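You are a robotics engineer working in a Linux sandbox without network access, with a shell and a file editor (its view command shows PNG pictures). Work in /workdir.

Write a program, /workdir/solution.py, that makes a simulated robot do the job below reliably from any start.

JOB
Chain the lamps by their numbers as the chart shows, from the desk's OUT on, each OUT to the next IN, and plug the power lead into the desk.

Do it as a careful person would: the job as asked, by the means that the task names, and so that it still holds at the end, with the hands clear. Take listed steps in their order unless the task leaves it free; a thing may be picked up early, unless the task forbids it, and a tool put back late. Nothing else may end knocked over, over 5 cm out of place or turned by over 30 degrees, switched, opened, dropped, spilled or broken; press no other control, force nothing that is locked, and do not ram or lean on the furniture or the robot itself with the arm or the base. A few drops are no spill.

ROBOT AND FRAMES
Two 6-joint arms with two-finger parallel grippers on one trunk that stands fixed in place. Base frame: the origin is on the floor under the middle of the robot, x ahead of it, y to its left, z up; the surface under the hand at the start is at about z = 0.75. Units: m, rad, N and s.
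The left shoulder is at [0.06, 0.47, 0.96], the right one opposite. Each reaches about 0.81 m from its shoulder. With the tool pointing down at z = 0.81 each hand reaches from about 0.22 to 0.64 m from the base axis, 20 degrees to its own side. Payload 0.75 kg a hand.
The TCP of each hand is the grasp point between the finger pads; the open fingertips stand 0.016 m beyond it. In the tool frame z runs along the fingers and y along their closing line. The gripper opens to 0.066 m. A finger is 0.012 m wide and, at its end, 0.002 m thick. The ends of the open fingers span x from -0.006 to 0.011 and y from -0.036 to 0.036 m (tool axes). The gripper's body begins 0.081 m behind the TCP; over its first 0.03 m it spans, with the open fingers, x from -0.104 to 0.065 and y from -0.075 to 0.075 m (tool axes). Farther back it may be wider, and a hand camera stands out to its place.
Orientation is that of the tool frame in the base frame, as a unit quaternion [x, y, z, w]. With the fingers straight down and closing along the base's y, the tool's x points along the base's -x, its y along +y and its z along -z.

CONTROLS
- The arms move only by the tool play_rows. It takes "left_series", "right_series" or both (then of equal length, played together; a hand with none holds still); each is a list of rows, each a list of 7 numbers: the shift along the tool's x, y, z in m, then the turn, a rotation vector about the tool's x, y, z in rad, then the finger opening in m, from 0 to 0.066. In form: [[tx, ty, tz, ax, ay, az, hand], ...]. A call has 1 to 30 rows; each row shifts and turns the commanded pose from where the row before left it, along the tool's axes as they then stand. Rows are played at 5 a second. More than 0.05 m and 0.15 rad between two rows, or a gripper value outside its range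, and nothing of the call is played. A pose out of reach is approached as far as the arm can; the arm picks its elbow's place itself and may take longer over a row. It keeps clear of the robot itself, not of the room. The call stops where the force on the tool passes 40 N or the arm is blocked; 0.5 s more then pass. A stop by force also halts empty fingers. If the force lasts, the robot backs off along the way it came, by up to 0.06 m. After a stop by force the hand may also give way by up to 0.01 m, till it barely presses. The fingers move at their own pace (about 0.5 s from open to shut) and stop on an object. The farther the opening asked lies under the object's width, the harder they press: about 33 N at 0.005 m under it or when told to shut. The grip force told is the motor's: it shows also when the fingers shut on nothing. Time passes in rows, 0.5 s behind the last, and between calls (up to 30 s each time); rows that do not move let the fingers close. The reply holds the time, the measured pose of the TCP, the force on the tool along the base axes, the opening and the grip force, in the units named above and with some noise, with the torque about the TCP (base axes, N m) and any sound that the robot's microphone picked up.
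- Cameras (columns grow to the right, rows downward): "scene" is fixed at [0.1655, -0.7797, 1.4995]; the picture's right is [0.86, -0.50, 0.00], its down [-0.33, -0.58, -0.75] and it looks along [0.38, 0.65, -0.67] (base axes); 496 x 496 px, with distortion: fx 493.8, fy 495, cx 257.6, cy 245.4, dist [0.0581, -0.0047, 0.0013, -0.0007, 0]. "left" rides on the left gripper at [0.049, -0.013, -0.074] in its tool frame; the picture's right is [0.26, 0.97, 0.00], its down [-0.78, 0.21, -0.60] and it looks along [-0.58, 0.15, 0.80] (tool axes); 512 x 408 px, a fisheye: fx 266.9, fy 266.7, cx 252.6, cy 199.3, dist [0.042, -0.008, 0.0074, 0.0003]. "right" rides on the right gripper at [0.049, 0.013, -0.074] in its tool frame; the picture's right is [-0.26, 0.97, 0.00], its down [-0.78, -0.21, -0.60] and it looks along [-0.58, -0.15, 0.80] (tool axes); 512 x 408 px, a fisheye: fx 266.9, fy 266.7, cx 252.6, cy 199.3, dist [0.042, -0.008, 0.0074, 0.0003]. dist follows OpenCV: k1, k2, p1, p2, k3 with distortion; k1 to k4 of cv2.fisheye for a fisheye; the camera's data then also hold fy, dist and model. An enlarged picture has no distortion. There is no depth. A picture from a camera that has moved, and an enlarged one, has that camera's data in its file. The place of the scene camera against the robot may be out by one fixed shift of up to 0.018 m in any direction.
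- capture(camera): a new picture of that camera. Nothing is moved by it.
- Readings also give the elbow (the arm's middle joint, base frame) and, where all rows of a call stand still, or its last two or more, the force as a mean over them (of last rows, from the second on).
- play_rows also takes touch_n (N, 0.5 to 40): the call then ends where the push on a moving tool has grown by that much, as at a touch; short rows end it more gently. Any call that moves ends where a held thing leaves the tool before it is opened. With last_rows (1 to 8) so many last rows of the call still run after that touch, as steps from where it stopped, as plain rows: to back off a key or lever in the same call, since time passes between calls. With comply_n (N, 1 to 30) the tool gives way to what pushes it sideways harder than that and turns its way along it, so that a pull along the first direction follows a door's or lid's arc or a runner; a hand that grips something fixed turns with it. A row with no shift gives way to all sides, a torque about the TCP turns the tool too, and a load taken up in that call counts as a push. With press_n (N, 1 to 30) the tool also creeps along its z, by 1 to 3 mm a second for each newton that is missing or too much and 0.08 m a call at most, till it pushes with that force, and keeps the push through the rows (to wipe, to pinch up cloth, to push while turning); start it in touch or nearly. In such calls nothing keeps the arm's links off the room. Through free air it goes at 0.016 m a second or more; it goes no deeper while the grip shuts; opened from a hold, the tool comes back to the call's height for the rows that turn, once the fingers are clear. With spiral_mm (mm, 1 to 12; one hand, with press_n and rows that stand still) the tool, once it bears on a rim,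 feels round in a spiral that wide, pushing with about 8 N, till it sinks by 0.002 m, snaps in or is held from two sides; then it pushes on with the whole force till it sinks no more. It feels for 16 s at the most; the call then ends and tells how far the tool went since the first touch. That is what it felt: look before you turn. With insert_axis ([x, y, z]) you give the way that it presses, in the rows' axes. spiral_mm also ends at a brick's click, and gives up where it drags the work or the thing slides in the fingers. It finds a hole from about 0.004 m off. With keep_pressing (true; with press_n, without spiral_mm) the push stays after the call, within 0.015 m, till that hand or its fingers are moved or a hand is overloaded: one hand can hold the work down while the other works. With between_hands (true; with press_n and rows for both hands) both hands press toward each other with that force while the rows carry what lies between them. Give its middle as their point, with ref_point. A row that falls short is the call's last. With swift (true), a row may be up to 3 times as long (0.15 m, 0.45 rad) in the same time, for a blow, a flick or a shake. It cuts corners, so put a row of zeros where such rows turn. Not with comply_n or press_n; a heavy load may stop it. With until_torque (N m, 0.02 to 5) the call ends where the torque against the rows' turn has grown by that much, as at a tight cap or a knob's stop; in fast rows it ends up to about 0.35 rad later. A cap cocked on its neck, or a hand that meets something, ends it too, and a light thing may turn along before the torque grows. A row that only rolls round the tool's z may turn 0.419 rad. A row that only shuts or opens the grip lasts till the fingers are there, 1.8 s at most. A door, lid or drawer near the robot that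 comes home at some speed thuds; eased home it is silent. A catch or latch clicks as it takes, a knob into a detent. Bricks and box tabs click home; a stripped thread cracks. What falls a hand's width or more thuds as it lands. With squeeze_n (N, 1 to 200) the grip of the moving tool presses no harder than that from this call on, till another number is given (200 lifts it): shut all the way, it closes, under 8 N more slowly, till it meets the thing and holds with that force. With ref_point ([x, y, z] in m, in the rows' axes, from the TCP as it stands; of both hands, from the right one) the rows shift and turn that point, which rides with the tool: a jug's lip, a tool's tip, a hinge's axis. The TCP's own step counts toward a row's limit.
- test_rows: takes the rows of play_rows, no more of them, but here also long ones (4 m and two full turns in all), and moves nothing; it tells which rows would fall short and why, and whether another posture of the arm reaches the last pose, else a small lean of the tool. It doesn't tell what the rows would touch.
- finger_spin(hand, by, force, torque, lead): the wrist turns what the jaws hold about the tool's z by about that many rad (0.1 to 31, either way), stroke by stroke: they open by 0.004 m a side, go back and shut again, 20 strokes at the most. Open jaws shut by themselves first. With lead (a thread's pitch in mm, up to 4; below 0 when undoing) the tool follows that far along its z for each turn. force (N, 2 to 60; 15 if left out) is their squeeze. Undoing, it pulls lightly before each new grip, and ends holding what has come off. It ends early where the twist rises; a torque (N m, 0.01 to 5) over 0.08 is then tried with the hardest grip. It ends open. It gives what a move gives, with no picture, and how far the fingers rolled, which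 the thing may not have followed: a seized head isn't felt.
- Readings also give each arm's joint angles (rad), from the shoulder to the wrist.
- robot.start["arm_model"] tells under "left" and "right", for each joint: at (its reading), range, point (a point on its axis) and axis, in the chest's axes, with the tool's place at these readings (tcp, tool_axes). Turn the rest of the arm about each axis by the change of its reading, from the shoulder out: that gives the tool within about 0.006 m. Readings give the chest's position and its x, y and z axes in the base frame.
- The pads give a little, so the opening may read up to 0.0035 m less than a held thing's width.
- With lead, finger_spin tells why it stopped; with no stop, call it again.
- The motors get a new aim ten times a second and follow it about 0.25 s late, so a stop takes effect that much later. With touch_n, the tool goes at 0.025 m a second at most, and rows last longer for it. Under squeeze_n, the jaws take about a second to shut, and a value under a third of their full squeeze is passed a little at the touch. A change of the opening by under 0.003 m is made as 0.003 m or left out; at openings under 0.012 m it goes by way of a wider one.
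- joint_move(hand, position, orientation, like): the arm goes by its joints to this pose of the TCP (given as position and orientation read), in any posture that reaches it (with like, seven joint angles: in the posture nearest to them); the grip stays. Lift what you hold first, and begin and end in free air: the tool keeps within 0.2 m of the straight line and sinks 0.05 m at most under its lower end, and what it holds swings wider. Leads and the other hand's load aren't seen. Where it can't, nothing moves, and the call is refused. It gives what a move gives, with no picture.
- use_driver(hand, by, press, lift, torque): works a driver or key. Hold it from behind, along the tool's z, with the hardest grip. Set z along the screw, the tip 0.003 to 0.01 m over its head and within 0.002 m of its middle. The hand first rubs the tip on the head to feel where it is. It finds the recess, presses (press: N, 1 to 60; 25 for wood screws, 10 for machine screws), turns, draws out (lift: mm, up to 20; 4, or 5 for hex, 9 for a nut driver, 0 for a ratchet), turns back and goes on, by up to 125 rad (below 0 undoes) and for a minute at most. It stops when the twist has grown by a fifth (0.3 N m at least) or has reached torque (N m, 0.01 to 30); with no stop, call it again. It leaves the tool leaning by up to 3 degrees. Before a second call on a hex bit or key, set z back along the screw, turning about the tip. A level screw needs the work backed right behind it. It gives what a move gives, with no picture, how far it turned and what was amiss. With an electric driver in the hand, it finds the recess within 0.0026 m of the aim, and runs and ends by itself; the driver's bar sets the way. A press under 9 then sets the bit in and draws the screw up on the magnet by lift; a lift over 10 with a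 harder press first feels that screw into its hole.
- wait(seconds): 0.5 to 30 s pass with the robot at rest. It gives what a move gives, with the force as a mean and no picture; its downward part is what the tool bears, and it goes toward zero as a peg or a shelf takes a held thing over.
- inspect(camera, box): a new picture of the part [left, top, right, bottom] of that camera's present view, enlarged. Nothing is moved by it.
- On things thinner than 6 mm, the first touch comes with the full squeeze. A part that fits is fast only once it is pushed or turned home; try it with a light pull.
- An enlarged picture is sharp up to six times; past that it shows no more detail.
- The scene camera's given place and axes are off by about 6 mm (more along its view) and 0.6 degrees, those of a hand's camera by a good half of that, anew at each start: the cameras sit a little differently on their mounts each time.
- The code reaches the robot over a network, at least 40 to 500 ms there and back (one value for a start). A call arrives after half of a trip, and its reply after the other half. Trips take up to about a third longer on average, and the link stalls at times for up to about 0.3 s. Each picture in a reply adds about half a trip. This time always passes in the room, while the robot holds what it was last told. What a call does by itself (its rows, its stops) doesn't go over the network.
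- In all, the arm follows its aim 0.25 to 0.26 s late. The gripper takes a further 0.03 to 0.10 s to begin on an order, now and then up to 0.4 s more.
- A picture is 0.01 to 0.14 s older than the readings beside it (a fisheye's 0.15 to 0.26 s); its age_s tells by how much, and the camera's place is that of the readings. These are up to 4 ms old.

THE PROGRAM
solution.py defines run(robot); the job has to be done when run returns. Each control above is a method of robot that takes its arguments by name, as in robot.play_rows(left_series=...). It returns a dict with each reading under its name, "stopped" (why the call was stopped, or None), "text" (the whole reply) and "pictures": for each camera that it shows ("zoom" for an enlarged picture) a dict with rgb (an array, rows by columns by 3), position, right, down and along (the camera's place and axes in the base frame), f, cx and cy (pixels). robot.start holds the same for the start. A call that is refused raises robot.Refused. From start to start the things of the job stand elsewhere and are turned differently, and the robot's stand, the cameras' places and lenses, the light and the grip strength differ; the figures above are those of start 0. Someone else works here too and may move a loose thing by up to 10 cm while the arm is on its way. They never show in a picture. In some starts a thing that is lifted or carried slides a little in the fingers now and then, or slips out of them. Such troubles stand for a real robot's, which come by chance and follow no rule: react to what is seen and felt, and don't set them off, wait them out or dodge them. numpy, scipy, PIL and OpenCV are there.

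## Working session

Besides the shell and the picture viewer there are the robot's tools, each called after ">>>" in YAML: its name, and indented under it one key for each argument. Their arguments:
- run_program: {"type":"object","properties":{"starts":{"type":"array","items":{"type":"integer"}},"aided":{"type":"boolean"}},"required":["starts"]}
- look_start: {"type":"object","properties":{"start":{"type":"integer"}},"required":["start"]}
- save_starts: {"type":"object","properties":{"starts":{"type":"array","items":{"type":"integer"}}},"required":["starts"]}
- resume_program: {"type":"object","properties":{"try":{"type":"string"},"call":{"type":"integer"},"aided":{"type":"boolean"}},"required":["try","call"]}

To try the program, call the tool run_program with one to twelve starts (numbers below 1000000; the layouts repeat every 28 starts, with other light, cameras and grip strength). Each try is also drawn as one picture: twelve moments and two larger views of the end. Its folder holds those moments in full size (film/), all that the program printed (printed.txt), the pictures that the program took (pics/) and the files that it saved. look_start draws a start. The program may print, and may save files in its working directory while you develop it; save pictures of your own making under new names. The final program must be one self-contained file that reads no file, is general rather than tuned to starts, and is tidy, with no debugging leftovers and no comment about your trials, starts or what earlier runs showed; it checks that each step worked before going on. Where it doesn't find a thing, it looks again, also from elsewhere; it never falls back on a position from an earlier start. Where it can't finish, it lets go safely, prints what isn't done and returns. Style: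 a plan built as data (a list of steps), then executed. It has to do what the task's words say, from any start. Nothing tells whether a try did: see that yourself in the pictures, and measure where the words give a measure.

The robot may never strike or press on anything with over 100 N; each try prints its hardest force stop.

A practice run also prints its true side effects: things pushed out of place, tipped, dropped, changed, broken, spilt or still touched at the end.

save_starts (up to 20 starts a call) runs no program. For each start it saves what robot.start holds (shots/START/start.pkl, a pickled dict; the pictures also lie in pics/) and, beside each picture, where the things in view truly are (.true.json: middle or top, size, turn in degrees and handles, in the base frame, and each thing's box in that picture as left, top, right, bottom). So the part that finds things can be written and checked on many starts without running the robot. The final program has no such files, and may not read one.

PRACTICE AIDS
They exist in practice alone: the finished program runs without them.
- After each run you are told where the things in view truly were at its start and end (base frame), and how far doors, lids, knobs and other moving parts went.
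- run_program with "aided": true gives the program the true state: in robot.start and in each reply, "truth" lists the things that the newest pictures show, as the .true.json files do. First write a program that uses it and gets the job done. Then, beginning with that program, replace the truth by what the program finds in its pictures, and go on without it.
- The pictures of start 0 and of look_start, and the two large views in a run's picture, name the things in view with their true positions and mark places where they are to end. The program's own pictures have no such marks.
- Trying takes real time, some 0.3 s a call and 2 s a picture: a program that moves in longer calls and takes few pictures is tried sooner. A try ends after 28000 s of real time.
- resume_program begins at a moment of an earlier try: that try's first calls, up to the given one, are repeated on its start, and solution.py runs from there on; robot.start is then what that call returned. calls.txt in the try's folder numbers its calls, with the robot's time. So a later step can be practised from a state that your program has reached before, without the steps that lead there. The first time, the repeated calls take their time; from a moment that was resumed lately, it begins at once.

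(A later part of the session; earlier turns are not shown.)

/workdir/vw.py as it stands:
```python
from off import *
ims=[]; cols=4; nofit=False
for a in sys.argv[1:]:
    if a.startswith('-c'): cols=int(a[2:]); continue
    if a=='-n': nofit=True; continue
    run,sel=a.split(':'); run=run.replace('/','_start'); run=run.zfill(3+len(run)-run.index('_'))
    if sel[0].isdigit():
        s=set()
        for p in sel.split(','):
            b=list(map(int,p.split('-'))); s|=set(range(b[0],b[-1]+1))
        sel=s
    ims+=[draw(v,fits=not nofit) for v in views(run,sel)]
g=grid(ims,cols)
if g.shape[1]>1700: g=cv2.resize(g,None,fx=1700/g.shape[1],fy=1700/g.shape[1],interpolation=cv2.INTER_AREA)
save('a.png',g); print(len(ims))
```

View /workdir/runs/017_start0/film.png

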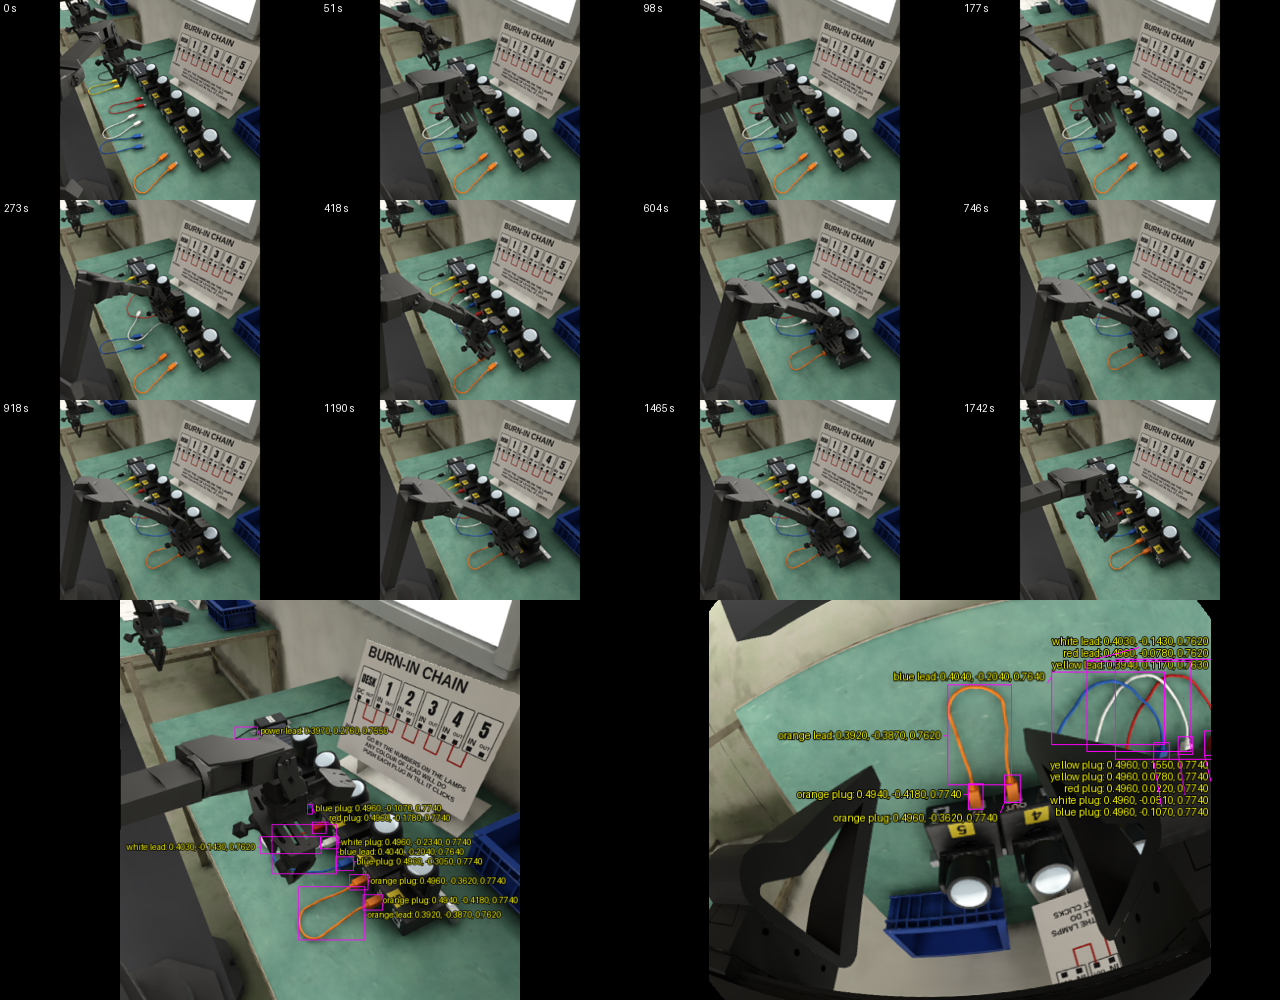

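```bash
cd /workdir && cat runs/017_start0/trace.txt | cut -c1-170 | sed -n '331,$p' | grep -v "see True\|press [0-9] \|press 1[0-9]\|press -3\|press 22" | tail -90; cat runs/017_start0/trace.txt | cut -c1-170 | grep -B14 "HOME lamp 5"
```

```text
 826   931   press 25 [ 8.1 -0.1 -1. ] F [-26.8   0.6   0.4] lag [25.7 -9.  15.8]
 827   932   press 28 [ 8.2 -0.1 -1. ] F [-33.8   1.6   1.5] lag [28.4 -9.9 18. ]
 848   954   press 25 [ 8.   0.4 -1.1] F [-32.1  -0.4   2.1] lag [25.5 -8.2 15. ]
 849   955   press 28 [ 8.3  0.5 -1.2] F [-34.8  -0.9   4. ] lag [28.1 -9.1 17.4]
 870   977   press 25 [ 8.2  0.3 -0.8] F [-29.9   1.1   1.1] lag [26.2 -9.9 15.8]
 871   978   press 28 [ 8.3  0.3 -0.8] F [-34.2   0.3   2. ] lag [ 28.9 -10.6  18. ]
 893  1000   press 25 [ 8.4  0.7 -1. ] F [-32.3  -0.6   4.3] lag [26.2 -9.2 15.3]
 894  1002   press 28 [ 8.6  0.8 -0.9] F [-33.2  -0.2   2.3] lag [ 28.9 -10.   17.5]
 915  1023   press 25 [ 8.   0.2 -1.3] F [-30.7   0.3   1.7] lag [25.8 -9.7 15.2]
 916  1024   press 28 [ 8.2  0.3 -1.1] F [-31.8  -0.1   2.9] lag [ 28.5 -10.7  17.3]
 929  1038   see False kin [ 3.2 -0.4 -1.2] vis [ 3.4  0.  -1.4] seat   -0.0    0.1   -0.1 |   0.1   0.3   0.2 q 0.96
 937  1046   press 25 [ 9.1 -0.  -1.4] F [-33.2   0.    5.3] lag [25.9 -9.7 14. ]
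 938  1048   press 28 [ 9.3 -0.  -1.4] F [-32.7   1.1   5.1] lag [ 28.5 -10.7  16.4]
 949  1064 put down  421.1 -451.6  757.7 |   0.0   0.0 -34.5
 949  1064 >>> lamp 5's IN: the plug didn't click into the socket
 954  1070 over -0.452 [('orange', 420.0, -452.0, -36, 0.94)]
 963  1081 pick right tilt 10 orange  422.1 -451.1  785.6 |  -1.6  -0.8 -34.8 gap 15.8 seat    0.7   -0.4   -0.0 |  -1.5  -1.4   0.2 q 0.95
 982  1102   press 25 [ 9.2  0.6 -0.9] F [-33.   -0.7   1.4] lag [25.6 -9.  15.9]
 983  1103   press 28 [ 9.4  0.6 -1. ] F [-33.3   0.1   1.8] lag [28.3 -9.8 18. ]
1004  1125   press 25 [ 8.5 -0.6  2. ] F [-27.2  -0.2  -0.1] lag [25.2 -9.8 15.8]
1005  1126   press 28 [ 9.  -0.5  1.6] F [-31.7   0.2   0. ] lag [ 27.7 -10.4  18.3]
1026  1148   press 25 [ 8.3  1.1 -0.8] F [-32.7  -0.4   4.2] lag [25.9 -9.  15.6]
1027  1149   press 28 [ 8.5  1.2 -0.8] F [-32.5  -1.4   4.9] lag [ 28.5 -10.   17.9]
1051  1174   press 25 [ 8.5  0.3 -0.8] F [-29.3   0.1   2.9] lag [ 25.5 -10.   14.9]
1052  1175   press 28 [ 8.8  0.2 -0.7] F [-30.6  -0.5   3.4] lag [ 27.9 -10.5  17.1]
1073  1197   press 25 [ 9.7  1.  -1.1] F [-34.3  -0.6   4.1] lag [ 26.  -10.1  14.8]
1074  1198   press 28 [10.1  1.  -1.1] F [-34.4  -0.2   4.6] lag [ 28.8 -11.   17.1]
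1095  1220   press 25 [ 9.1  1.1 -0.8] F [-31.2  -0.9   4.3] lag [ 25.5 -10.9  15.1]
1096  1221   press 28 [ 9.5  1.  -0.8] F [-33.3   0.9   3.9] lag [ 28.1 -11.6  17.4]
1107  1237 put down  420.5 -451.8  757.5 |   0.0   0.0 -36.3
1107  1237 >>> lamp 5's IN: the plug didn't click into the socket
1112  1243 over -0.452 [('orange', 418.0, -451.0, -37, 0.96)]
1121  1253 pick right tilt 10 orange  422.4 -450.4  786.5 |  -1.3  -1.1 -36.1 gap 15.8 seat    1.5   -0.3    0.0 |  -1.1  -1.8   0.3 q 0.95
1146  1279   press 25 [ 8.6  0.8 -0.7] F [-29.6  -0.2   2.8] lag [ 25.5 -10.5  15.7]
1147  1280   press 28 [ 9.1  0.8 -0.6] F [-30.6  -1.1   3.4] lag [ 27.9 -11.3  17.9]
1170  1304   press 25 [ 8.9 -0.1 -1. ] F [-27.3   0.7   1.2] lag [ 25.6 -10.5  15. ]
1171  1305   press 28 [ 9.3 -0.1 -1.1] F [-30.4  -0.1   2. ] lag [ 28.4 -11.3  17.2]
1193  1328   press 25 [ 8.8  0.2 -0.6] F [-28.4   0.5   1. ] lag [ 24.8 -10.1  15.3]
1194  1329   press 28 [ 9.   0.3 -0.6] F [-27.5   0.    2.1] lag [ 27.4 -11.1  17.6]
1215  1351   press 25 [ 9.3 -0.1 -0.8] F [-30.2   0.1   1.9] lag [ 24.5 -10.3  15.6]
1216  1352   press 28 [ 9.6 -0.1 -1.1] F [-28.7  -1.    0.3] lag [ 27.3 -11.   17.9]
1237  1374   press 25 [ 8.9  0.2 -1.3] F [-27.    0.3   2.9] lag [ 24.8 -11.1  15.3]
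1238  1374   press 28 [ 9.   0.1 -1.3] F [-31.   -0.2   2.9] lag [ 27.6 -12.   17.6]
1261  1398   press 25 [ 8.7 -0.1 -1.1] F [-28.2   0.3   2.9] lag [ 25.7 -10.3  15.3]
1262  1399   press 28 [ 8.9 -0.1 -1.1] F [-29.3   0.6   1.7] lag [ 28.3 -11.2  17.6]
1273  1416 put down  418.1 -451.0  757.4 |   0.0   0.0 -36.7
1273  1416 >>> lamp 5's IN: the plug didn't click into the socket
1278  1421 over -0.451 [('orange', 414.0, -449.0, -38, 0.96)]
1287  1432 pick right tilt 10 orange  416.6 -448.1  784.6 |  -0.3  -0.9 -39.4 gap 16.1 seat    4.5   -1.0    1.3 |  -0.0  -2.2  -1.7 q 0.92
1306  1453   press 25 [ 9.3 -0.  -0.2] F [-30.9   0.3   3.5] lag [25.4 -9.2 15. ]
1307  1454   press 28 [ 9.5 -0.  -0.2] F [-28.5   0.1   1.9] lag [ 28.  -10.2  17.2]
1329  1477   press 25 [ 8.7 -0.  -1. ] F [-28.5  -0.2   2.6] lag [ 25.7 -10.3  15.3]
1330  1478   press 28 [ 8.9 -0.  -1. ] F [-31.3   0.1   3.4] lag [ 28.3 -11.3  17.3]
1353  1502   press 25 [10.   0.5 -0.6] F [-31.4  -0.3   3. ] lag [ 25.2 -11.   14.7]
1354  1503   press 28 [10.5  0.6 -0.4] F [-27.9   0.4   3.6] lag [ 27.6 -11.9  16.8]
1375  1525   press 25 [8.2 0.9 0.2] F [-29.1   0.3   1.7] lag [ 25.5 -10.9  15.2]
1376  1526   press 28 [8.6 0.8 0.1] F [-30.2   0.6   1.7] lag [ 28.  -11.7  17.4]
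1400  1550    !! None snap []
1400  1550   press 25 [14.  -0.7 -1.7] F [-26.2  -0.4  -0.1] lag [ 24.6 -10.5  15.2]
1406  1557 HOME lamp 5's IN   -0.3   -0.0   -0.0 |   1.0  -0.0   1.0 unit  493.7 -446.5  750.0 |   0.0   0.0  -2.7
1409  1562 over 0.225 [('black', 463.0, 238.0, 3, 0.94)]
1418  1572 pick left tilt 15 black  462.2  242.1  789.2 |  -0.6  -0.6   2.5 gap 15.9 seat   -4.1   -0.1    2.7 |   0.5  -0.3  -1.2 q 0.71
1421  1577    follow failed black  451.0  224.5  772.9 |  -0.7   0.4   0.5 q 0.19 c 0.94
1428  1588 put down  463.1  238.4  757.9 |   0.0   0.0   2.6
1428  1588 >>> the desk's power socket: the black plug isn't seen in the fingers
1433  1593 over 0.238 [('black', 461.0, 228.0, 2, 0.87)]
1442  1604 pick left tilt 15 black  457.0  235.4  786.7 |   1.2   0.4   3.9 gap 15.8 seat   -4.8    0.3    2.9 |   1.6   0.3   0.8 q 0.77
1445  1608    follow failed black  450.4  223.1  773.0 |  -0.9  -0.1   1.5 q 0.23 c 0.90
1452  1619 put down  461.4  228.5  758.4 |   0.0   0.0   2.5
1452  1619 >>> the desk's power socket: the black plug isn't seen in the fingers
1457  1624 over 0.229 [('black', 458.0, 219.0, 1, 0.94)]
1466  1634    follow failed black  453.6  222.5  791.8 |   0.9  -2.0   3.2 q 0.38 c 0.97
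1466  1634 pick left tilt 15 black  453.6  222.5  791.8 |   0.9  -2.0   3.2 gap 15.8 the black plug isn't seen in the fingers
1466  1634 >>> the desk's power socket: the black plug isn't seen in the fingers
1471  1640 over 0.219 [('black', 459.0, 216.0, 2, 0.93)]
1480  1650 pick left tilt 15 black  457.6  218.1  790.4 |   0.7   0.6   1.3 gap 15.8 seat   -1.8   -0.3    4.1 |   1.9   1.2  -0.9 q 0.55
1489  1660    follow failed black  483.0  226.3  777.3 |   0.1  -0.5   0.3 q 0.42 c 0.98
1496  1670 put down  458.8  215.9  758.4 |   0.0   0.0   1.8
1496  1670 >>> the desk's power socket: the black plug isn't seen in the fingers
1501  1675 over 0.216 [('black', 453.0, 208.0, 1, 0.96)]
1510  1685 pick left tilt 15 black  449.9  210.1  789.3 |   0.3  -1.1   3.3 gap 15.8 seat   -5.6    0.5    3.1 |   1.4  -0.6   1.3 q 0.80
1513  1689    follow failed black  449.1  225.8  772.3 |   0.0   0.3   1.1 q 0.28 c 0.93
1520  1700 put down  453.0  207.7  758.5 |   0.0   0.0   1.5
1520  1700 >>> the desk's power socket: the black plug isn't seen in the fingers
1525  1706 over 0.208 [('black', 450.0, 200.0, -1, 0.97)]
1534  1716 pick left tilt 15 black  449.4  201.7  790.3 |   1.0  -0.2   0.1 gap 15.8 seat   -4.7   -0.1    2.4 |   2.2   0.8   0.0 q 0.56
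1541  1724    follow failed black  481.6  227.0  774.4 |  -0.3   0.1   1.4 q 0.35 c 0.94
1548  1734 put down  449.9  199.9  758.5 |   0.0   0.0  -0.6
1548  1734 >>> the desk's power socket: the black plug isn't seen in the fingers
1551  1738 >>> Stopped: the desk's power socket couldn't be plugged. Not plugged: the desk's power socket.
1382  1532   see True kin [-27.9  -1.    1.4] vis [-24.4  -0.8   0.7] seat    0.5   -0.2   -0.3 |  -0.0  -0.4  -0.0 q 0.99
1386  1536   see True kin [-7.9  1.  -1.5] vis [-7.4  0.9 -2.5] seat    0.8   -0.2   -0.5 |  -0.6  -1.6   0.6 q 0.92
1388  1538   see True kin [-5.2  0.2 -0.2] vis [-6.1  0.3 -0.5] seat   -0.5    0.1    0.2 |   0.6   1.4  -0.3 q 0.92
1391  1542   press 5 [ 3.3 -0.3 -0.9] F [-9.5 -0.5  2.9] lag [ 5.2 -4.4  2.2]
1392  1542   see True kin [ 3.3 -0.3 -0.9] vis [ 2.8 -0.1 -0.7] seat   -0.5    0.1    0.3 |   0.1   0.4  -0.1 q 0.93
1393  1544   press 8 [ 6.3 -0.5 -0.8] F [-13.2   0.3   4.1] lag [ 7.8 -5.4  3.4]
1394  1544   press 10 [ 7.8 -0.6 -0.8] F [-21.1   1.    8. ] lag [11.6 -6.3  4.7]
1395  1546   press 12 [ 9.3 -0.4 -1.2] F [-23.1   0.    7.3] lag [13.4 -7.2  6.4]
1396  1546   press 14 [ 9.6 -0.3 -1.8] F [-27.    0.1  10. ] lag [16.4 -7.7  7.9]
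1397  1548   press 16 [ 9.9 -0.1 -1.9] F [-27.3   0.3   8.4] lag [18.3 -8.6  8.9]
1398  1548   press 19 [10.2 -0.1 -2.1] F [-30.9  -0.9   8.2] lag [20.9 -9.1 11. ]
1399  1550   press 22 [11.8 -0.2 -1.9] F [-28.9   0.6   3.7] lag [ 22.4 -10.1  12.9]
1400  1550    !! None snap []
1400  1550   press 25 [14.  -0.7 -1.7] F [-26.2  -0.4  -0.1] lag [ 24.6 -10.5  15.2]
1406  1557 HOME lamp 5's IN   -0.3   -0.0   -0.0 |   1.0  -0.0   1.0 unit  493.7 -446.5  750.0 |   0.0   0.0  -2.7
```

```bash
cd /workdir && for s in 1 4 8; do echo == $s; cat runs/017_start$s/trace.txt | cut -c1-190 | grep -v "lamps \|press [0-9] \|press 1[0-4]" | tail -n +15 | tail -75; done
```

```text
== 1
  40    53 [("the desk's OUT", 'yellow', 1, 0.158), ("lamp 1's IN", 'yellow', 0, 0.076), ("lamp 1's OUT", 'red', 1, 0.02), ("lamp 2's IN", 'red', 0, -0.178), ("lamp 2's OUT", 'white', -1, -0
  42    56 over 0.153 [('yellow', 424.0, 206.0, 18, 0.91), ('yellow', 441.0, 153.0, 19, 0.9)]
  51    66 pick left tilt 15 yellow  423.1  205.6  783.4 |   0.2  -0.8  17.8 gap 15.9 seat   -0.3    0.3    0.4 |   0.8  -0.6  -0.6 q 0.95
  54    70   see True kin [-31.1  -1.    0.1] vis [-31.7  -0.8   0.7] seat    0.3    0.1   -0.2 |  -0.2  -0.2   0.1 q 0.97
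  58    75   see True kin [-5.5  0.6  0.4] vis [-4.8  0.2  0.7] seat    0.2    0.0   -0.1 |  -0.3  -0.0  -0.0 q 0.99
  62    78   see True kin [2.  0.2 0.1] vis [ 2.1 -0.2  0.5] seat   -0.6   -0.2    0.5 |   0.4   0.2   0.0 q 1.00
  67    85    !! None snap []
  67    85   press 16 [23.1  6.5  0.5] F [-18.1   2.3  -1. ] lag [32.3 36.1  7.8]
  73    92 HOME the desk's OUT   -0.2    0.3   -0.0 |  -0.0   0.6  -0.1 unit  550.1  201.2  750.0 |   0.0   0.0   1.9
  75    94 over 0.180 [('yellow', 509.0, 136.0, 12, 0.9)]
  84   104 pick left tilt 30 yellow  508.6  137.6  782.4 |   0.5  -0.7  11.1 gap 15.9 seat   -1.3    0.5    0.7 |  -0.1  -0.8  -0.2 q 0.98
  87   108   see True kin [-30.8  -0.5   0.5] vis [-31.4  -0.3   0.6] seat    0.0    0.0   -0.0 |   0.1   0.1   0.1 q 1.00
  91   112   see True kin [-6.1  0.4  0.2] vis [-6.9 -1.   1.2] seat   -0.1   -0.0    0.0 |   0.0  -0.1  -0.0 q 0.97
  93   114   see True kin [-4.6 -0.6  0.2] vis [-5.7 -0.9  1. ] seat   -0.2    0.1    0.1 |   0.2  -0.1   0.3 q 0.95
  95   115   see True kin [-5.   0.1 -0.1] vis [-5.3 -0.2  0.4] seat   -0.1   -0.0    0.0 |   0.1   0.1  -0.1 q 0.98
  99   119   see True kin [ 0.8 -0.9 -0.1] vis [ 1.4 -0.8  1.8] seat   -0.1   -0.1    1.0 |   0.1  -2.4   0.1 q 0.98
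 103   124    !! None snap []
 109   132 HOME lamp 1's IN   -0.1    0.3   -0.1 |   0.1  -0.2  -0.1 unit  550.7   48.7  750.0 |   0.0   0.0  -0.5
 112   138 over -0.001 [('red', 507.0, -28.0, -8, 0.79)]
 122   152 pick left tilt 35 red  504.6  -27.9  774.8 |   0.6  -0.4  -8.3 gap 15.9 seat   -2.6    0.6    0.4 |  -0.4  -0.5  -0.0 q 1.00
 125   156   see True kin [-30.2  -0.5  -0.6] vis [-30.8  -0.2  -0.6] seat    0.4    0.1   -0.2 |   0.2  -0.1  -0.2 q 0.98
 129   160   see True kin [-6.7 -1.2 -1.2] vis [-9.2 -2.7  0.5] seat   -1.0   -0.2    0.4 |   0.1   0.1   0.1 q 0.98
 131   162   see True kin [-5.2  0.7  0.6] vis [-6.6  0.2  1.2] seat   -0.0    0.0    0.0 |   0.0   0.0   0.0 q 0.98
 133   164   see True kin [-4.8 -1.3  1.5] vis [-3.4 -1.4  1.8] seat    0.5    0.0   -0.3 |  -0.4   0.1  -0.3 q 0.95
 135   165   see True kin [-3.7 -1.2  1.3] vis [-3.6 -1.5  1.8] seat    0.3   -0.0   -0.0 |  -0.5  -0.1  -0.1 q 0.95
 139   169   see False kin [ 1.2 -1.   1.7] vis [ 1.2 -1.1  1.7] seat   -0.3    0.0   -0.1 |   0.5   0.9   0.3 q 0.98
 142   173    !! None snap []
 148   180 HOME lamp 1's OUT    0.0    0.4   -0.1 |   1.1  -0.3   0.0 unit  550.9   47.9  750.0 |   0.0   0.0  -0.3
 151   187 over -0.028 [('red', 516.0, 26.0, -26, 0.7)]
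 160   207 pick left tilt 20 red  521.0   24.9  753.1 |   6.7  -2.0 -29.5 gap 18.2 the fingers don't hold the red plug by its sides
 160   207 >>> lamp 2's IN: the fingers don't hold the red plug by its sides
 165   212 over 0.026 [('red', 520.0, 35.0, -18, 0.92)]
 174   227 pick left tilt 20 red  515.5   31.5  764.6 |   2.3   2.1 -20.4 gap 16.1 seat    0.3    0.9   -6.0 |   1.1   1.1   0.6 q 0.88
 180   236 put down  398.9  -58.4  757.6 |   0.0   0.0   0.0
 183   243 over -0.058 []
 185   244 over -0.026 [('red', 390.0, -81.0, -89, 0.69)]
 192   255 pick right tilt 10 red  389.5  -79.1  761.1 |  12.3  -8.5 -87.8 gap 13.8 the fingers don't hold the red plug by its sides
 192   255 >>> lamp 2's IN: the fingers don't hold the red plug by its sides
 197   262 over -0.081 [('red', 387.0, -77.0, -93, 0.55)]
 199   267    follow failed red  384.9  -81.8  757.5 |   0.3  -1.1 -89.6 q 0.39 c 1.00
 199   267 pick right tilt 10 red  384.9  -81.8  757.5 |   0.3  -1.1 -89.6 gap 33.8 the red plug isn't where it was seen
 199   267 >>> lamp 2's IN: the red plug isn't where it was seen
 204   275 over -0.077 [('red', 387.0, -77.0, -95, 0.44)]
 211   286 pick right tilt 10 red  386.4  -76.9  760.8 |  11.6   1.5 -93.7 gap 14.0 the fingers don't hold the red plug by its sides
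 211   286 >>> lamp 2's IN: the fingers don't hold the red plug by its sides
 216   293 over -0.077 [('red', 381.0, -76.0, -99, 0.68)]
 223   304 pick right tilt 10 red  380.6  -76.7  761.5 |   8.8  -5.8 -97.4 gap 14.0 the fingers don't hold the red plug by its sides
 223   304 >>> lamp 2's IN: the fingers don't hold the red plug by its sides
 226   308 >>> Stopped: lamp 2's IN couldn't be plugged. Not plugged: lamp 2's IN, lamp 2's OUT, lamp 3's IN, lamp 3's OUT, lamp 4's IN, lamp 4's OUT, lamp 5's IN, the desk's power socket.
== 4
 129   164   see True kin [-5.7 -1.7 -0.5] vis [-6.6 -1.6  0.8] seat   -1.3   -0.3    0.7 |  -0.4   0.1   0.0 q 0.97
 131   165   see True kin [-5.   0.3 -0.1] vis [-3.3  0.8 -1.4] seat    1.3    0.3   -0.7 |  -0.2  -0.3  -0.3 q 0.98
 133   167   see True kin [-3.6  1.3  1. ] vis [-4.4  1.   2.1] seat   -1.4   -0.3    0.8 |  -0.0   0.2   0.2 q 0.97
 135   169   see True kin [-3.2 -1.3  3.1] vis [-3.  -1.6  3.2] seat    0.4    0.1   -0.2 |  -0.2  -0.0   0.0 q 0.94
 139   174   see True kin [-2.9 -2.7 -4.5] vis [-3.  -1.9 -4.1] seat   -0.5   -0.1    0.4 |   0.5   0.1  -0.1 q 0.89
 141   177   see True kin [-30.6   1.   -4.8] vis [-28.2   0.4  -5.8] seat    1.6    0.4   -0.9 |  -0.1  -0.2   0.0 q 0.93
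 145   181   see True kin [-4.3 -2.1  3.8] vis [-5.2 -2.   4.5] seat   -1.4   -0.3    0.8 |   0.2   0.3   0.0 q 0.85
 147   183   see True kin [-4.3 -0.3 -2. ] vis [-3.4 -0.1 -3. ] seat    1.2    0.2   -0.7 |  -0.2  -0.2  -0.3 q 0.95
 149   186   see True kin [-3.5 -1.3  1. ] vis [-5.  -1.2  2.4] seat   -1.3   -0.3    0.7 |   0.2   0.1   0.3 q 0.91
 151   188   see True kin [-2.8 -0.3  1.2] vis [-2.7 -0.3  1. ] seat    0.4    0.1   -0.3 |  -0.3  -0.0   0.0 q 0.97
 155   192   see True kin [-2.2 -1.4 -0.9] vis [-2.4 -1.1 -0.7] seat   -0.6   -0.1    0.4 |   0.4   0.1  -0.1 q 0.89
 157   195   see True kin [-31.5   1.9  -5.6] vis [-29.3   1.4  -5.4] seat    0.8    0.3    0.4 |  -0.0  -2.5   0.3 q 0.90
 161   200   see True kin [-5.5  0.7  0.7] vis [-4.4  1.3 -0.1] seat    1.0    0.2   -0.7 |   0.0  -0.7  -0.5 q 0.93
 163   201   see True kin [-4.   0.3  1.1] vis [-3.8 -0.2  0.9] seat    0.1   -0.0   -0.1 |  -0.3  -0.1  -0.1 q 0.97
 167   205   see True kin [ 1.9 -0.3  0.5] vis [1.2 0.  0.6] seat   -1.0   -0.3    0.2 |  -0.7   1.4   0.2 q 0.96
 172   212   press 16 [ 7.1 -1.5  0.1] F [-23.3   4.8   0.1] lag [48.5 49.7 11.5]
 173   214    !! None snap []
 173   214   press 19 [11.6 -1.   0.2] F [-22.2   4.5  -1.7] lag [47.4 49.2 14.9]
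 179   221 HOME lamp 1's OUT   -0.0    0.3    0.0 |   0.5   0.6  -0.1 unit  557.5   98.3  750.0 |   0.0   0.0  -0.3
 181   223 over 0.046 [('red', 489.0, 14.0, -16, 0.85)]
 190   235 pick left tilt 20 red  492.8   17.8  778.9 |   0.9   0.1 -15.2 gap 16.1 seat   -1.6    0.5    2.0 |   0.4  -0.5   0.4 q 0.97
 196   244 put down  449.3  -28.4  757.6 |   0.0   0.0   0.0
 199   250 over -0.028 [('red', 452.0, -43.0, -42, 0.99)]
 208   262 pick right tilt 10 red  455.0  -42.5  779.0 |  -2.5  -1.5 -42.4 gap 16.1 seat   -0.6   -0.1   -1.2 |  -1.2  -2.2  -0.1 q 0.95
 211   267   see True kin [-31.7   2.2   0. ] vis [-31.5   1.5  -0.1] seat    0.1   -0.1   -0.0 |   0.6   0.2  -0.3 q 0.98
 215   272   see True kin [-6.  -0.5 -0.6] vis [-4.9 -0.8 -0.6] seat    0.1   -0.0   -0.1 |   0.4  -0.2   0.1 q 0.94
 219   276   see True kin [ 2.   0.2 -0.5] vis [ 2.   0.1 -0.2] seat   -0.0    0.0    0.2 |  -0.0   0.0  -0.0 q 0.96
 223   282    !! None snap []
 229   289 HOME lamp 2's IN   -0.3   -0.1   -0.2 |   0.7  -0.1  -0.7 unit  556.7 -155.8  750.0 |   0.0   0.0  -0.5
 231   291 over -0.122 [('white', 501.0, -98.0, -25, 0.72), ('white', 476.0, -148.0, -23, 0.79)]
 240   302 pick right tilt 15 white  476.2 -144.3  784.5 |  -3.3  -4.8 -21.4 gap 16.1 seat   -0.8    1.0    4.9 |  -2.5  -6.0   1.5 q 0.73
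 243   307   see True kin [-32.5   4.5   2.4] vis [-32.4   3.1  -1.8] seat    0.2   -0.9   -3.3 |   1.5   4.9  -1.6 q 0.97
 247   312   see True kin [-4.7  0.8 -0.8] vis [-4.   0.5 -0.8] seat    0.2   -0.1   -0.1 |   0.4  -0.1  -0.1 q 1.00
 251   316   see True kin [ 1.4  0.2 -0.8] vis [1.3 0.3 0.5] seat   -0.1    0.1    0.7 |  -0.0  -1.6   0.1 q 1.00
 255   322    !! None snap []
 261   329 HOME lamp 2's OUT    2.5   -0.1    0.3 |   0.3  -0.0   0.3 unit  556.9 -156.5  750.0 |   0.0   0.0  -0.2
 263   332 over -0.123 [('white', 509.0, -91.0, 20, 0.68)]
 272   343 pick right tilt 35 white  504.8  -94.0  780.0 |   0.1  -0.9  20.8 gap 16.1 seat   -0.9   -0.6   -0.9 |  -0.5  -1.2  -1.1 q 0.92
 275   348   see True kin [-29.4   0.   -1.3] vis [-30.   -0.2  -1.3] seat    0.1    0.0   -0.0 |  -0.1   0.1   0.0 q 0.95
 279   352   see True kin [-4.6  0.1  0.1] vis [-4.6  0.   0.5] seat   -0.1    0.1    0.0 |   0.0  -0.1   0.1 q 1.00
 283   356   see True kin [1.9 0.4 0.3] vis [1.4 0.6 0.5] seat   -0.0    0.1    0.0 |   0.1   0.2   0.1 q 1.00
 288   364    !! None snap []
 288   364   press 16 [10.9 -1.4  0.5] F [-24.2 -11.3  -0.3] lag [ 48.5 -47.9  11. ]
 294   372 HOME lamp 3's IN    0.4   -0.3   -0.1 |  -0.8   1.0  -0.0 unit  557.0  -31.4  750.0 |   0.0   0.0  -0.1
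 296   375 over -0.197 [('blue', 519.0, -252.0, -5, 0.92), ('blue', 524.0, -195.0, -5, 0.75)]
 305   386 pick right tilt 35 blue  527.1 -195.7  774.1 |  -1.0   0.0  -3.8 gap 16.1 seat    1.5   -0.9    0.5 |  -0.9  -1.7   0.0 q 0.93
 308   391   see False kin [-30.4  -9.9  -8.7] vis [-29.4 -10.2  -8.3] seat    0.5   -0.6   -0.0 |  -0.8  -0.7  -1.2 q 0.84
 315   404 put down  524.5 -195.2  757.9 |   0.0   0.0  -4.5
 315   404 >>> lamp 3's OUT: the socket isn't seen past the plug
 320   409 over -0.195 [('blue', 516.0, -245.0, -12, 0.83), ('blue', 506.0, -147.0, 6, 0.37)]
 329   421 pick right tilt 35 blue  520.6 -243.0  782.9 |   0.2  -0.9 -11.8 gap 16.1 seat    0.8   -0.5    0.2 |  -0.3  -1.7   0.6 q 0.91
 332   426   see False kin [-30.9   1.6  -0.1] vis [-31.3   1.2   0.1] seat   -0.6    0.1    0.3 |   0.1   0.2  -0.2 q 0.95
 339   438 put down  516.5 -245.0  757.6 |   0.0   0.0 -11.6
 339   438 >>> lamp 3's OUT: the socket isn't seen past the plug
 344   444 over -0.245 [('blue', 512.0, -243.0, -11, 0.87), ('blue', 456.0, -239.0, -179, 0.31)]
 353   456 pick right tilt 35 blue  516.4 -240.1  783.4 |   0.2  -1.1  -9.6 gap 16.1 seat   -0.3   -0.7    0.8 |  -0.5  -1.7  -0.0 q 0.93
 356   461   see False kin [-30.9  -0.4  -1.2] vis [-31.5  -0.3  -0.8] seat   -0.6    0.1    0.3 |   0.2   0.2  -0.1 q 0.98
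 363   473 put down  512.5 -243.4  757.7 |   0.0   0.0 -10.8
 363   473 >>> lamp 3's OUT: the socket isn't seen past the plug
 368   479 over -0.243 [('blue', 508.0, -241.0, -8, 0.89), ('blue', 486.0, -135.0, 10, 0.32)]
 377   491 pick right tilt 35 blue  511.8 -239.8  782.9 |   0.2  -0.9  -8.2 gap 16.1 seat    2.0   -0.7    0.2 |  -0.3  -1.8  -0.1 q 0.93
 380   496   see False kin [-30.9  -0.1  -1.4] vis [-31.4   0.   -0.1] seat   -0.6    0.3    0.9 |   0.4  -2.4   0.2 q 0.98
 387   508 put down  507.5 -240.6  757.6 |   0.0   0.0  -8.4
 387   508 >>> lamp 3's OUT: the socket isn't seen past the plug
 392   514 over -0.241 [('blue', 503.0, -236.0, -6, 0.93), ('blue', 486.0, -134.0, 15, 0.33)]
 401   525 pick right tilt 35 blue  507.8 -232.2  783.3 |   0.3  -1.1  -5.7 gap 16.1 seat   -0.6   -0.6   -0.2 |  -0.5  -1.5  -0.1 q 0.90
 404   530   see False kin [-29.7   0.4  -0. ] vis [-29.8   0.5   0.1] seat   -0.3    0.1    0.2 |   0.4   0.1   0.0 q 0.95
 411   542 put down  502.8 -236.2  757.7 |   0.0   0.0  -6.1
 411   542 >>> lamp 3's OUT: the socket isn't seen past the plug
 416   548 over -0.236 [('blue', 498.0, -232.0, -5, 0.89), ('blue', 484.0, -133.0, 15, 0.34)]
 425   559 pick right tilt 30 blue  504.1 -227.9  785.5 |  -0.3  -2.4  -3.8 gap 16.1 seat    1.7   -0.8   -1.6 |  -1.5  -2.7   0.5 q 0.94
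 428   564   see False kin [-29.1   1.5   0.9] vis [-29.8   1.1   1.1] seat   -1.3    0.3    0.7 |   0.4   0.4  -0.4 q 0.91
 435   577 put down  498.3 -232.3  757.6 |   0.0   0.0  -5.1
 435   577 >>> lamp 3's OUT: the socket isn't seen past the plug
 438   581 >>> Stopped: lamp 3's OUT couldn't be plugged. Not plugged: lamp 3's OUT, lamp 4's IN, lamp 4's OUT, lamp 5's IN, the desk's power socket.
== 8
  40    46 [("the desk's OUT", 'yellow', 1, 0.164), ("lamp 1's IN", 'yellow', 0, 0.08), ("lamp 1's OUT", 'red', 1, 0.024), ("lamp 2's IN", 'red', 0, -0.192), ("lamp 2's OUT", 'white', -1, -0
  42    49 over 0.068 [('yellow', 473.0, 67.0, 14, 0.86), ('yellow', 460.0, 122.0, 13, 0.89)]
  51    58 pick left tilt 15 yellow  460.2  121.2  782.4 |   1.2  -0.4  12.5 gap 15.8 seat    0.1    0.2    1.1 |   1.2  -0.7  -0.7 q 0.96
  54    61   see True kin [-31.   -0.9  -0.8] vis [-34.3   1.4  -1. ] seat   -0.2   -0.0    0.1 |  -0.9  -0.2   0.2 q 0.93
  58    65   see True kin [-7.4 -0.7 -0.2] vis [-6.8 -2.  -0.4] seat   -0.3   -0.1    0.2 |  -0.2   0.3  -0.0 q 0.96
  60    66   see True kin [-6.7 -0.5 -1.9] vis [-6.2 -0.6 -2.1] seat   -0.1    0.0    0.0 |   0.1  -0.0   0.1 q 0.90
  62    67   see True kin [-2.8 -0.6  2.8] vis [-4.9 -1.7  2.6] seat   -0.3   -0.1    0.3 |   0.3   0.1   0.0 q 0.96
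  64    68   see False kin [-4.7 -1.1 -1.4] vis [-4.5 -1.1 -2.1] seat   -0.1    0.1    0.0 |   0.2   0.1   0.2 q 1.00
  68    72   see True kin [ 1.7 -0.7  0.4] vis [ 2.6 -0.2  0.9] seat   -0.2   -0.1    0.4 |  -0.0  -0.8  -0.1 q 0.98
  73    78   press 16 [13.6 -2.6  0.7] F [-26.3   6.1   3.6] lag [37.3 41.1  8.6]
  74    79   press 19 [15.2 -2.6  0.6] F [-25.4   2.2   2.1] lag [43.  49.  10.7]
  75    80    !! None snap []
  75    80   press 22 [17.5 -0.9  0.2] F [-36.    8.3   2. ] lag [46.2 50.7 13.5]
  81    86 HOME the desk's OUT    0.1    0.2   -0.7 |  -0.6   0.8  -0.2 unit  557.1  196.9  750.0 |   0.0   0.0   3.7
  83    88 over 0.094 [('yellow', 479.0, 61.0, -33, 0.86)]
  92    97 pick left tilt 30 yellow  482.4   63.6  782.3 |  -0.5  -0.8 -32.8 gap 15.8 seat   -2.0    0.4    1.1 |  -0.2  -0.7   0.2 q 1.00
  95   101   see True kin [-31.1  -0.5  -1.1] vis [-29.9  -2.6  -1.9] seat    0.2    0.0   -0.1 |   0.3  -0.0  -0.2 q 1.00
  99   105   see True kin [-5.8  0.1 -0.6] vis [-7.8 -1.5 -0. ] seat   -1.1   -0.3    0.5 |   0.0   0.2  -0.0 q 0.98
 101   106   see True kin [-4.3  0.1  0.6] vis [-3.8 -0.1  0.6] seat   -0.1    0.1    0.0 |   0.2  -0.1   0.3 q 0.95
 105   109   see True kin [ 2.  -0.6  1. ] vis [ 3.4 -0.2  1. ] seat   -0.4   -0.2    0.2 |   0.4   0.4  -0.2 q 0.95
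 108   113    !! None snap []
 114   119 HOME lamp 1's IN   -0.1    0.2   -0.1 |  -0.9   0.3  -0.1 unit  561.0   54.5  750.0 |   0.0   0.0  -0.2
 116   121 over 0.003 [('red', 478.0, 20.0, 31, 0.91), ('red', 507.0, -28.0, 29, 0.88)]
 126   134 pick right tilt 25 red  477.1    3.6  772.5 |  -1.1  -0.8  29.3 gap 15.8 seat    0.2   -0.8    0.7 |  -1.0  -1.4  -0.4 q 0.96
 132   142 put down  443.3   46.5  757.6 |   0.0   0.0   0.0
 135   148 over 0.046 [('red', 456.0, 62.0, 20, 0.61), ('red', 515.0, -30.0, 0, 0.78)]
 144   157 pick left tilt 35 red  456.7   65.7  782.8 |   0.3  -0.7  19.2 gap 15.8 seat    0.4    0.5    0.8 |  -0.2  -0.5   0.2 q 0.92
 147   161   see True kin [-31.1  -2.2  -0.9] vis [-33.6  -1.7  -1.1] seat   -1.0   -0.1    0.4 |   0.7   0.4   0.2 q 0.83
 151   164   see True kin [-6.  -0.8 -0.2] vis [-7.5 -2.4 -0.3] seat   -0.7   -0.2    0.3 |   0.1   0.1   0.0 q 0.94
 153   166   see True kin [-4.6 -0.3 -0.8] vis [-3.6 -0.3 -0.7] seat    0.6    0.1   -0.2 |  -0.5  -0.1   0.1 q 0.96
 157   170   see True kin [ 1.9 -0.7  1.9] vis [ 0.6 -0.7  1.7] seat   -0.8   -0.2   -0.0 |   0.6   1.0  -0.1 q 0.98
 161   174    !! None snap []
 167   180 HOME lamp 1's OUT   -0.3    0.4    0.1 |  -0.0   0.5  -0.4 unit  563.1   55.5  750.0 |   0.0   0.0   0.1
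 169   182 over 0.016 [('red', 506.0, -29.0, -4, 0.52)]
 179   195 pick right tilt 30 red  510.1  -45.4  775.6 |  -1.0  -1.6  -4.7 gap 15.8 seat    1.9   -0.7    1.2 |  -0.1  -2.1   0.1 q 0.92
 182   200   see True kin [-31.1  -0.3   0.2] vis [-30.   -3.6   1.2] seat   -0.2    0.0    0.1 |   0.1   0.0  -0.0 q 0.89
 186   204   see True kin [-6.   0.8 -0. ] vis [-7.5  1.3  0.4] seat   -1.2    0.3    0.6 |   0.0  -0.0   0.0 q 0.95
 188   205   see True kin [-4.4  0.9 -0.4] vis [-3.9  0.6 -0.7] seat    0.3   -0.3   -0.1 |  -0.1  -0.2  -0.5 q 0.88
 192   208   see True kin [-2.  3. -1.] vis [-3.2  3.2 -0.7] seat   -0.8    0.4    0.4 |  -0.5   0.4   0.4 q 0.95
 194   210   see True kin [-29.   -1.2  -0. ] vis [-27.9  -2.6  -1.7] seat    1.2   -0.2   -0.6 |   0.9  -0.2   0.0 q 0.92
 198   214   see True kin [-6.3 -0.1 -0.8] vis [-6.8  0.3 -0.3] seat   -0.9    0.1    0.4 |  -0.4  -0.0  -0.1 q 0.93
 202   217   see True kin [ 1.6 -0.1  0.5] vis [3.1 0.1 0. ] seat    0.7   -0.0   -0.3 |   0.3  -0.0   0.2 q 0.98
 205   220    !! None snap []
 211   226 HOME lamp 2's IN   -0.3   -0.1    0.4 |   1.2   0.3  -0.4 unit  552.8 -218.3  750.0 |   0.0   0.0  -2.4
 213   228 over -0.117 [('white', 501.0, -117.0, 14, 0.8), ('white', 486.0, -182.0, -152, 0.39)]
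 222   237 pick right tilt 15 white  501.5 -121.7  777.9 |  -0.4  -0.6  12.3 gap 16.0 seat    0.1   -0.9    2.7 |   0.4  -2.2  -1.5 q 0.99
 225   241   see True kin [-30.4   1.7  -0.9] vis [-32.1   1.   -0.3] seat    0.1    0.0   -0.1 |   0.1  -0.2   0.2 q 0.97
 229   244   see True kin [-5.9 -0.   0.2] vis [-5.5  0.3  0.4] seat   -0.1    0.0    0.1 |  -0.1  -0.0   0.0 q 0.95
 233   247   see True kin [1.7 0.5 0.4] vis [1.5 0.4 0.6] seat   -0.0    0.1    0.2 |  -0.0  -0.8   0.3 q 0.88
 238   252   press 16 [ 7.5 -0.9  0.5] F [-24.4  -2.7   2.2] lag [ 28.9 -30.8   9.3]
 239   253    !! None snap []
 239   253   press 19 [11.3 -1.3  0.7] F [-24.4  -2.1   0. ] lag [ 29.7 -35.7  11.5]
 245   259 HOME lamp 2's OUT   -0.2   -0.1    0.0 |   0.7   1.2  -0.3 unit  555.9 -219.7  750.0 |   0.0   0.0  -1.3
 247   261 over -0.117 [('white', 524.0, -181.0, 11, 0.35)]
 249   263    follow failed white  518.4 -177.6  757.0 |  -0.4  -0.1  14.5 q 0.35 c 0.66
 249   263 pick right tilt 30 white  518.4 -177.6  757.0 |  -0.4  -0.1  14.5 gap 33.8 the white plug isn't where it was seen
 249   263 >>> lamp 3's IN: the white plug isn't where it was seen
 254   268 over -0.181 [('white', 527.0, -172.0, 29, 0.48)]
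 254   268 >>> lamp 3's IN: the white plug is out of reach
 259   273 over -0.172 [('white', 523.0, -175.0, 29, 0.61), ('white', 276.0, -409.0, -92, 0.44)]
 259   273 >>> lamp 3's IN: the white plug is out of reach
 264   278 over -0.175 [('white', 528.0, -173.0, 29, 0.52)]
 264   278 >>> lamp 3's IN: the white plug is out of reach
 269   283 over -0.173 [('white', 521.0, -174.0, 29, 0.49), ('white', 276.0, -412.0, -92, 0.56)]
 271   287    follow failed white  281.7 -404.1  756.6 |  -2.4   1.6 -91.0 q 0.48 c 0.93
 271   287 pick right tilt 35 white  281.7 -404.1  756.6 |  -2.4   1.6 -91.0 gap 33.8 the white plug isn't where it was seen
 271   287 >>> lamp 3's IN: the white plug isn't where it was seen
 276   294 over -0.293 [('white', 275.0, -485.0, -92, 0.39)]
 282   302    follow failed white  279.9 -466.8  757.9 |   1.8  -1.0 -91.1 q 0.50 c 0.87
 282   302 pick right tilt 35 white  279.9 -466.8  757.9 |   1.8  -1.0 -91.1 gap 33.8 the white plug isn't between the fingers
 282   302 >>> lamp 3's IN: the white plug isn't between the fingers
 285   305 >>> Stopped: lamp 3's IN couldn't be plugged. Not plugged: lamp 3's IN, lamp 3's OUT, lamp 4's IN, lamp 4's OUT, lamp 5's IN, the desk's power socket.
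```

```bash
cd /workdir && python3 vw.py 17/1:112,151,153,157,165,185,187,191,197 -c3
```

```text
7
```

View /workdir/v/a.png

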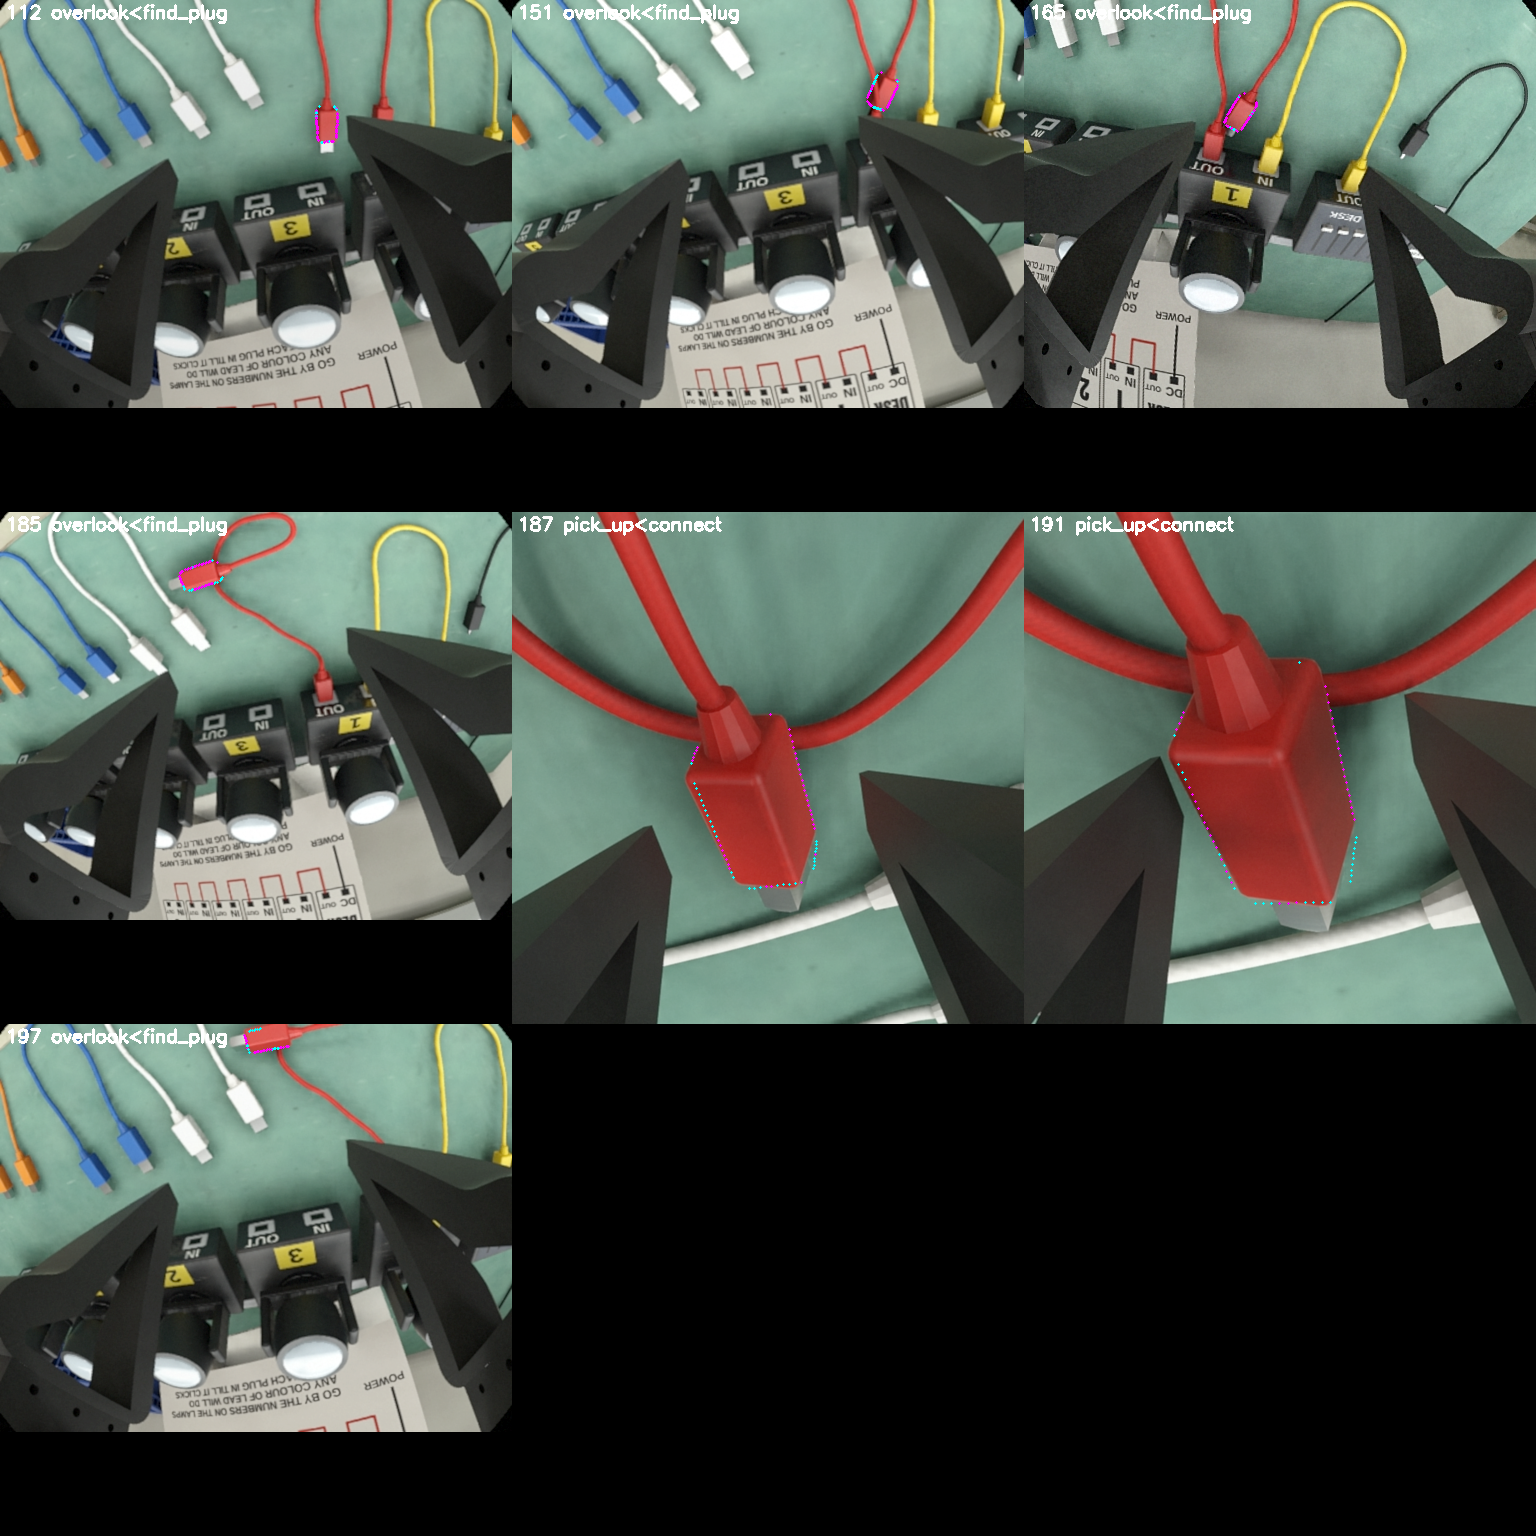

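```bash
cd /workdir && python3 vw.py 17/4:296,298,302,305,308,320 17/8:213,247,254 -c3
```

```text
9
```

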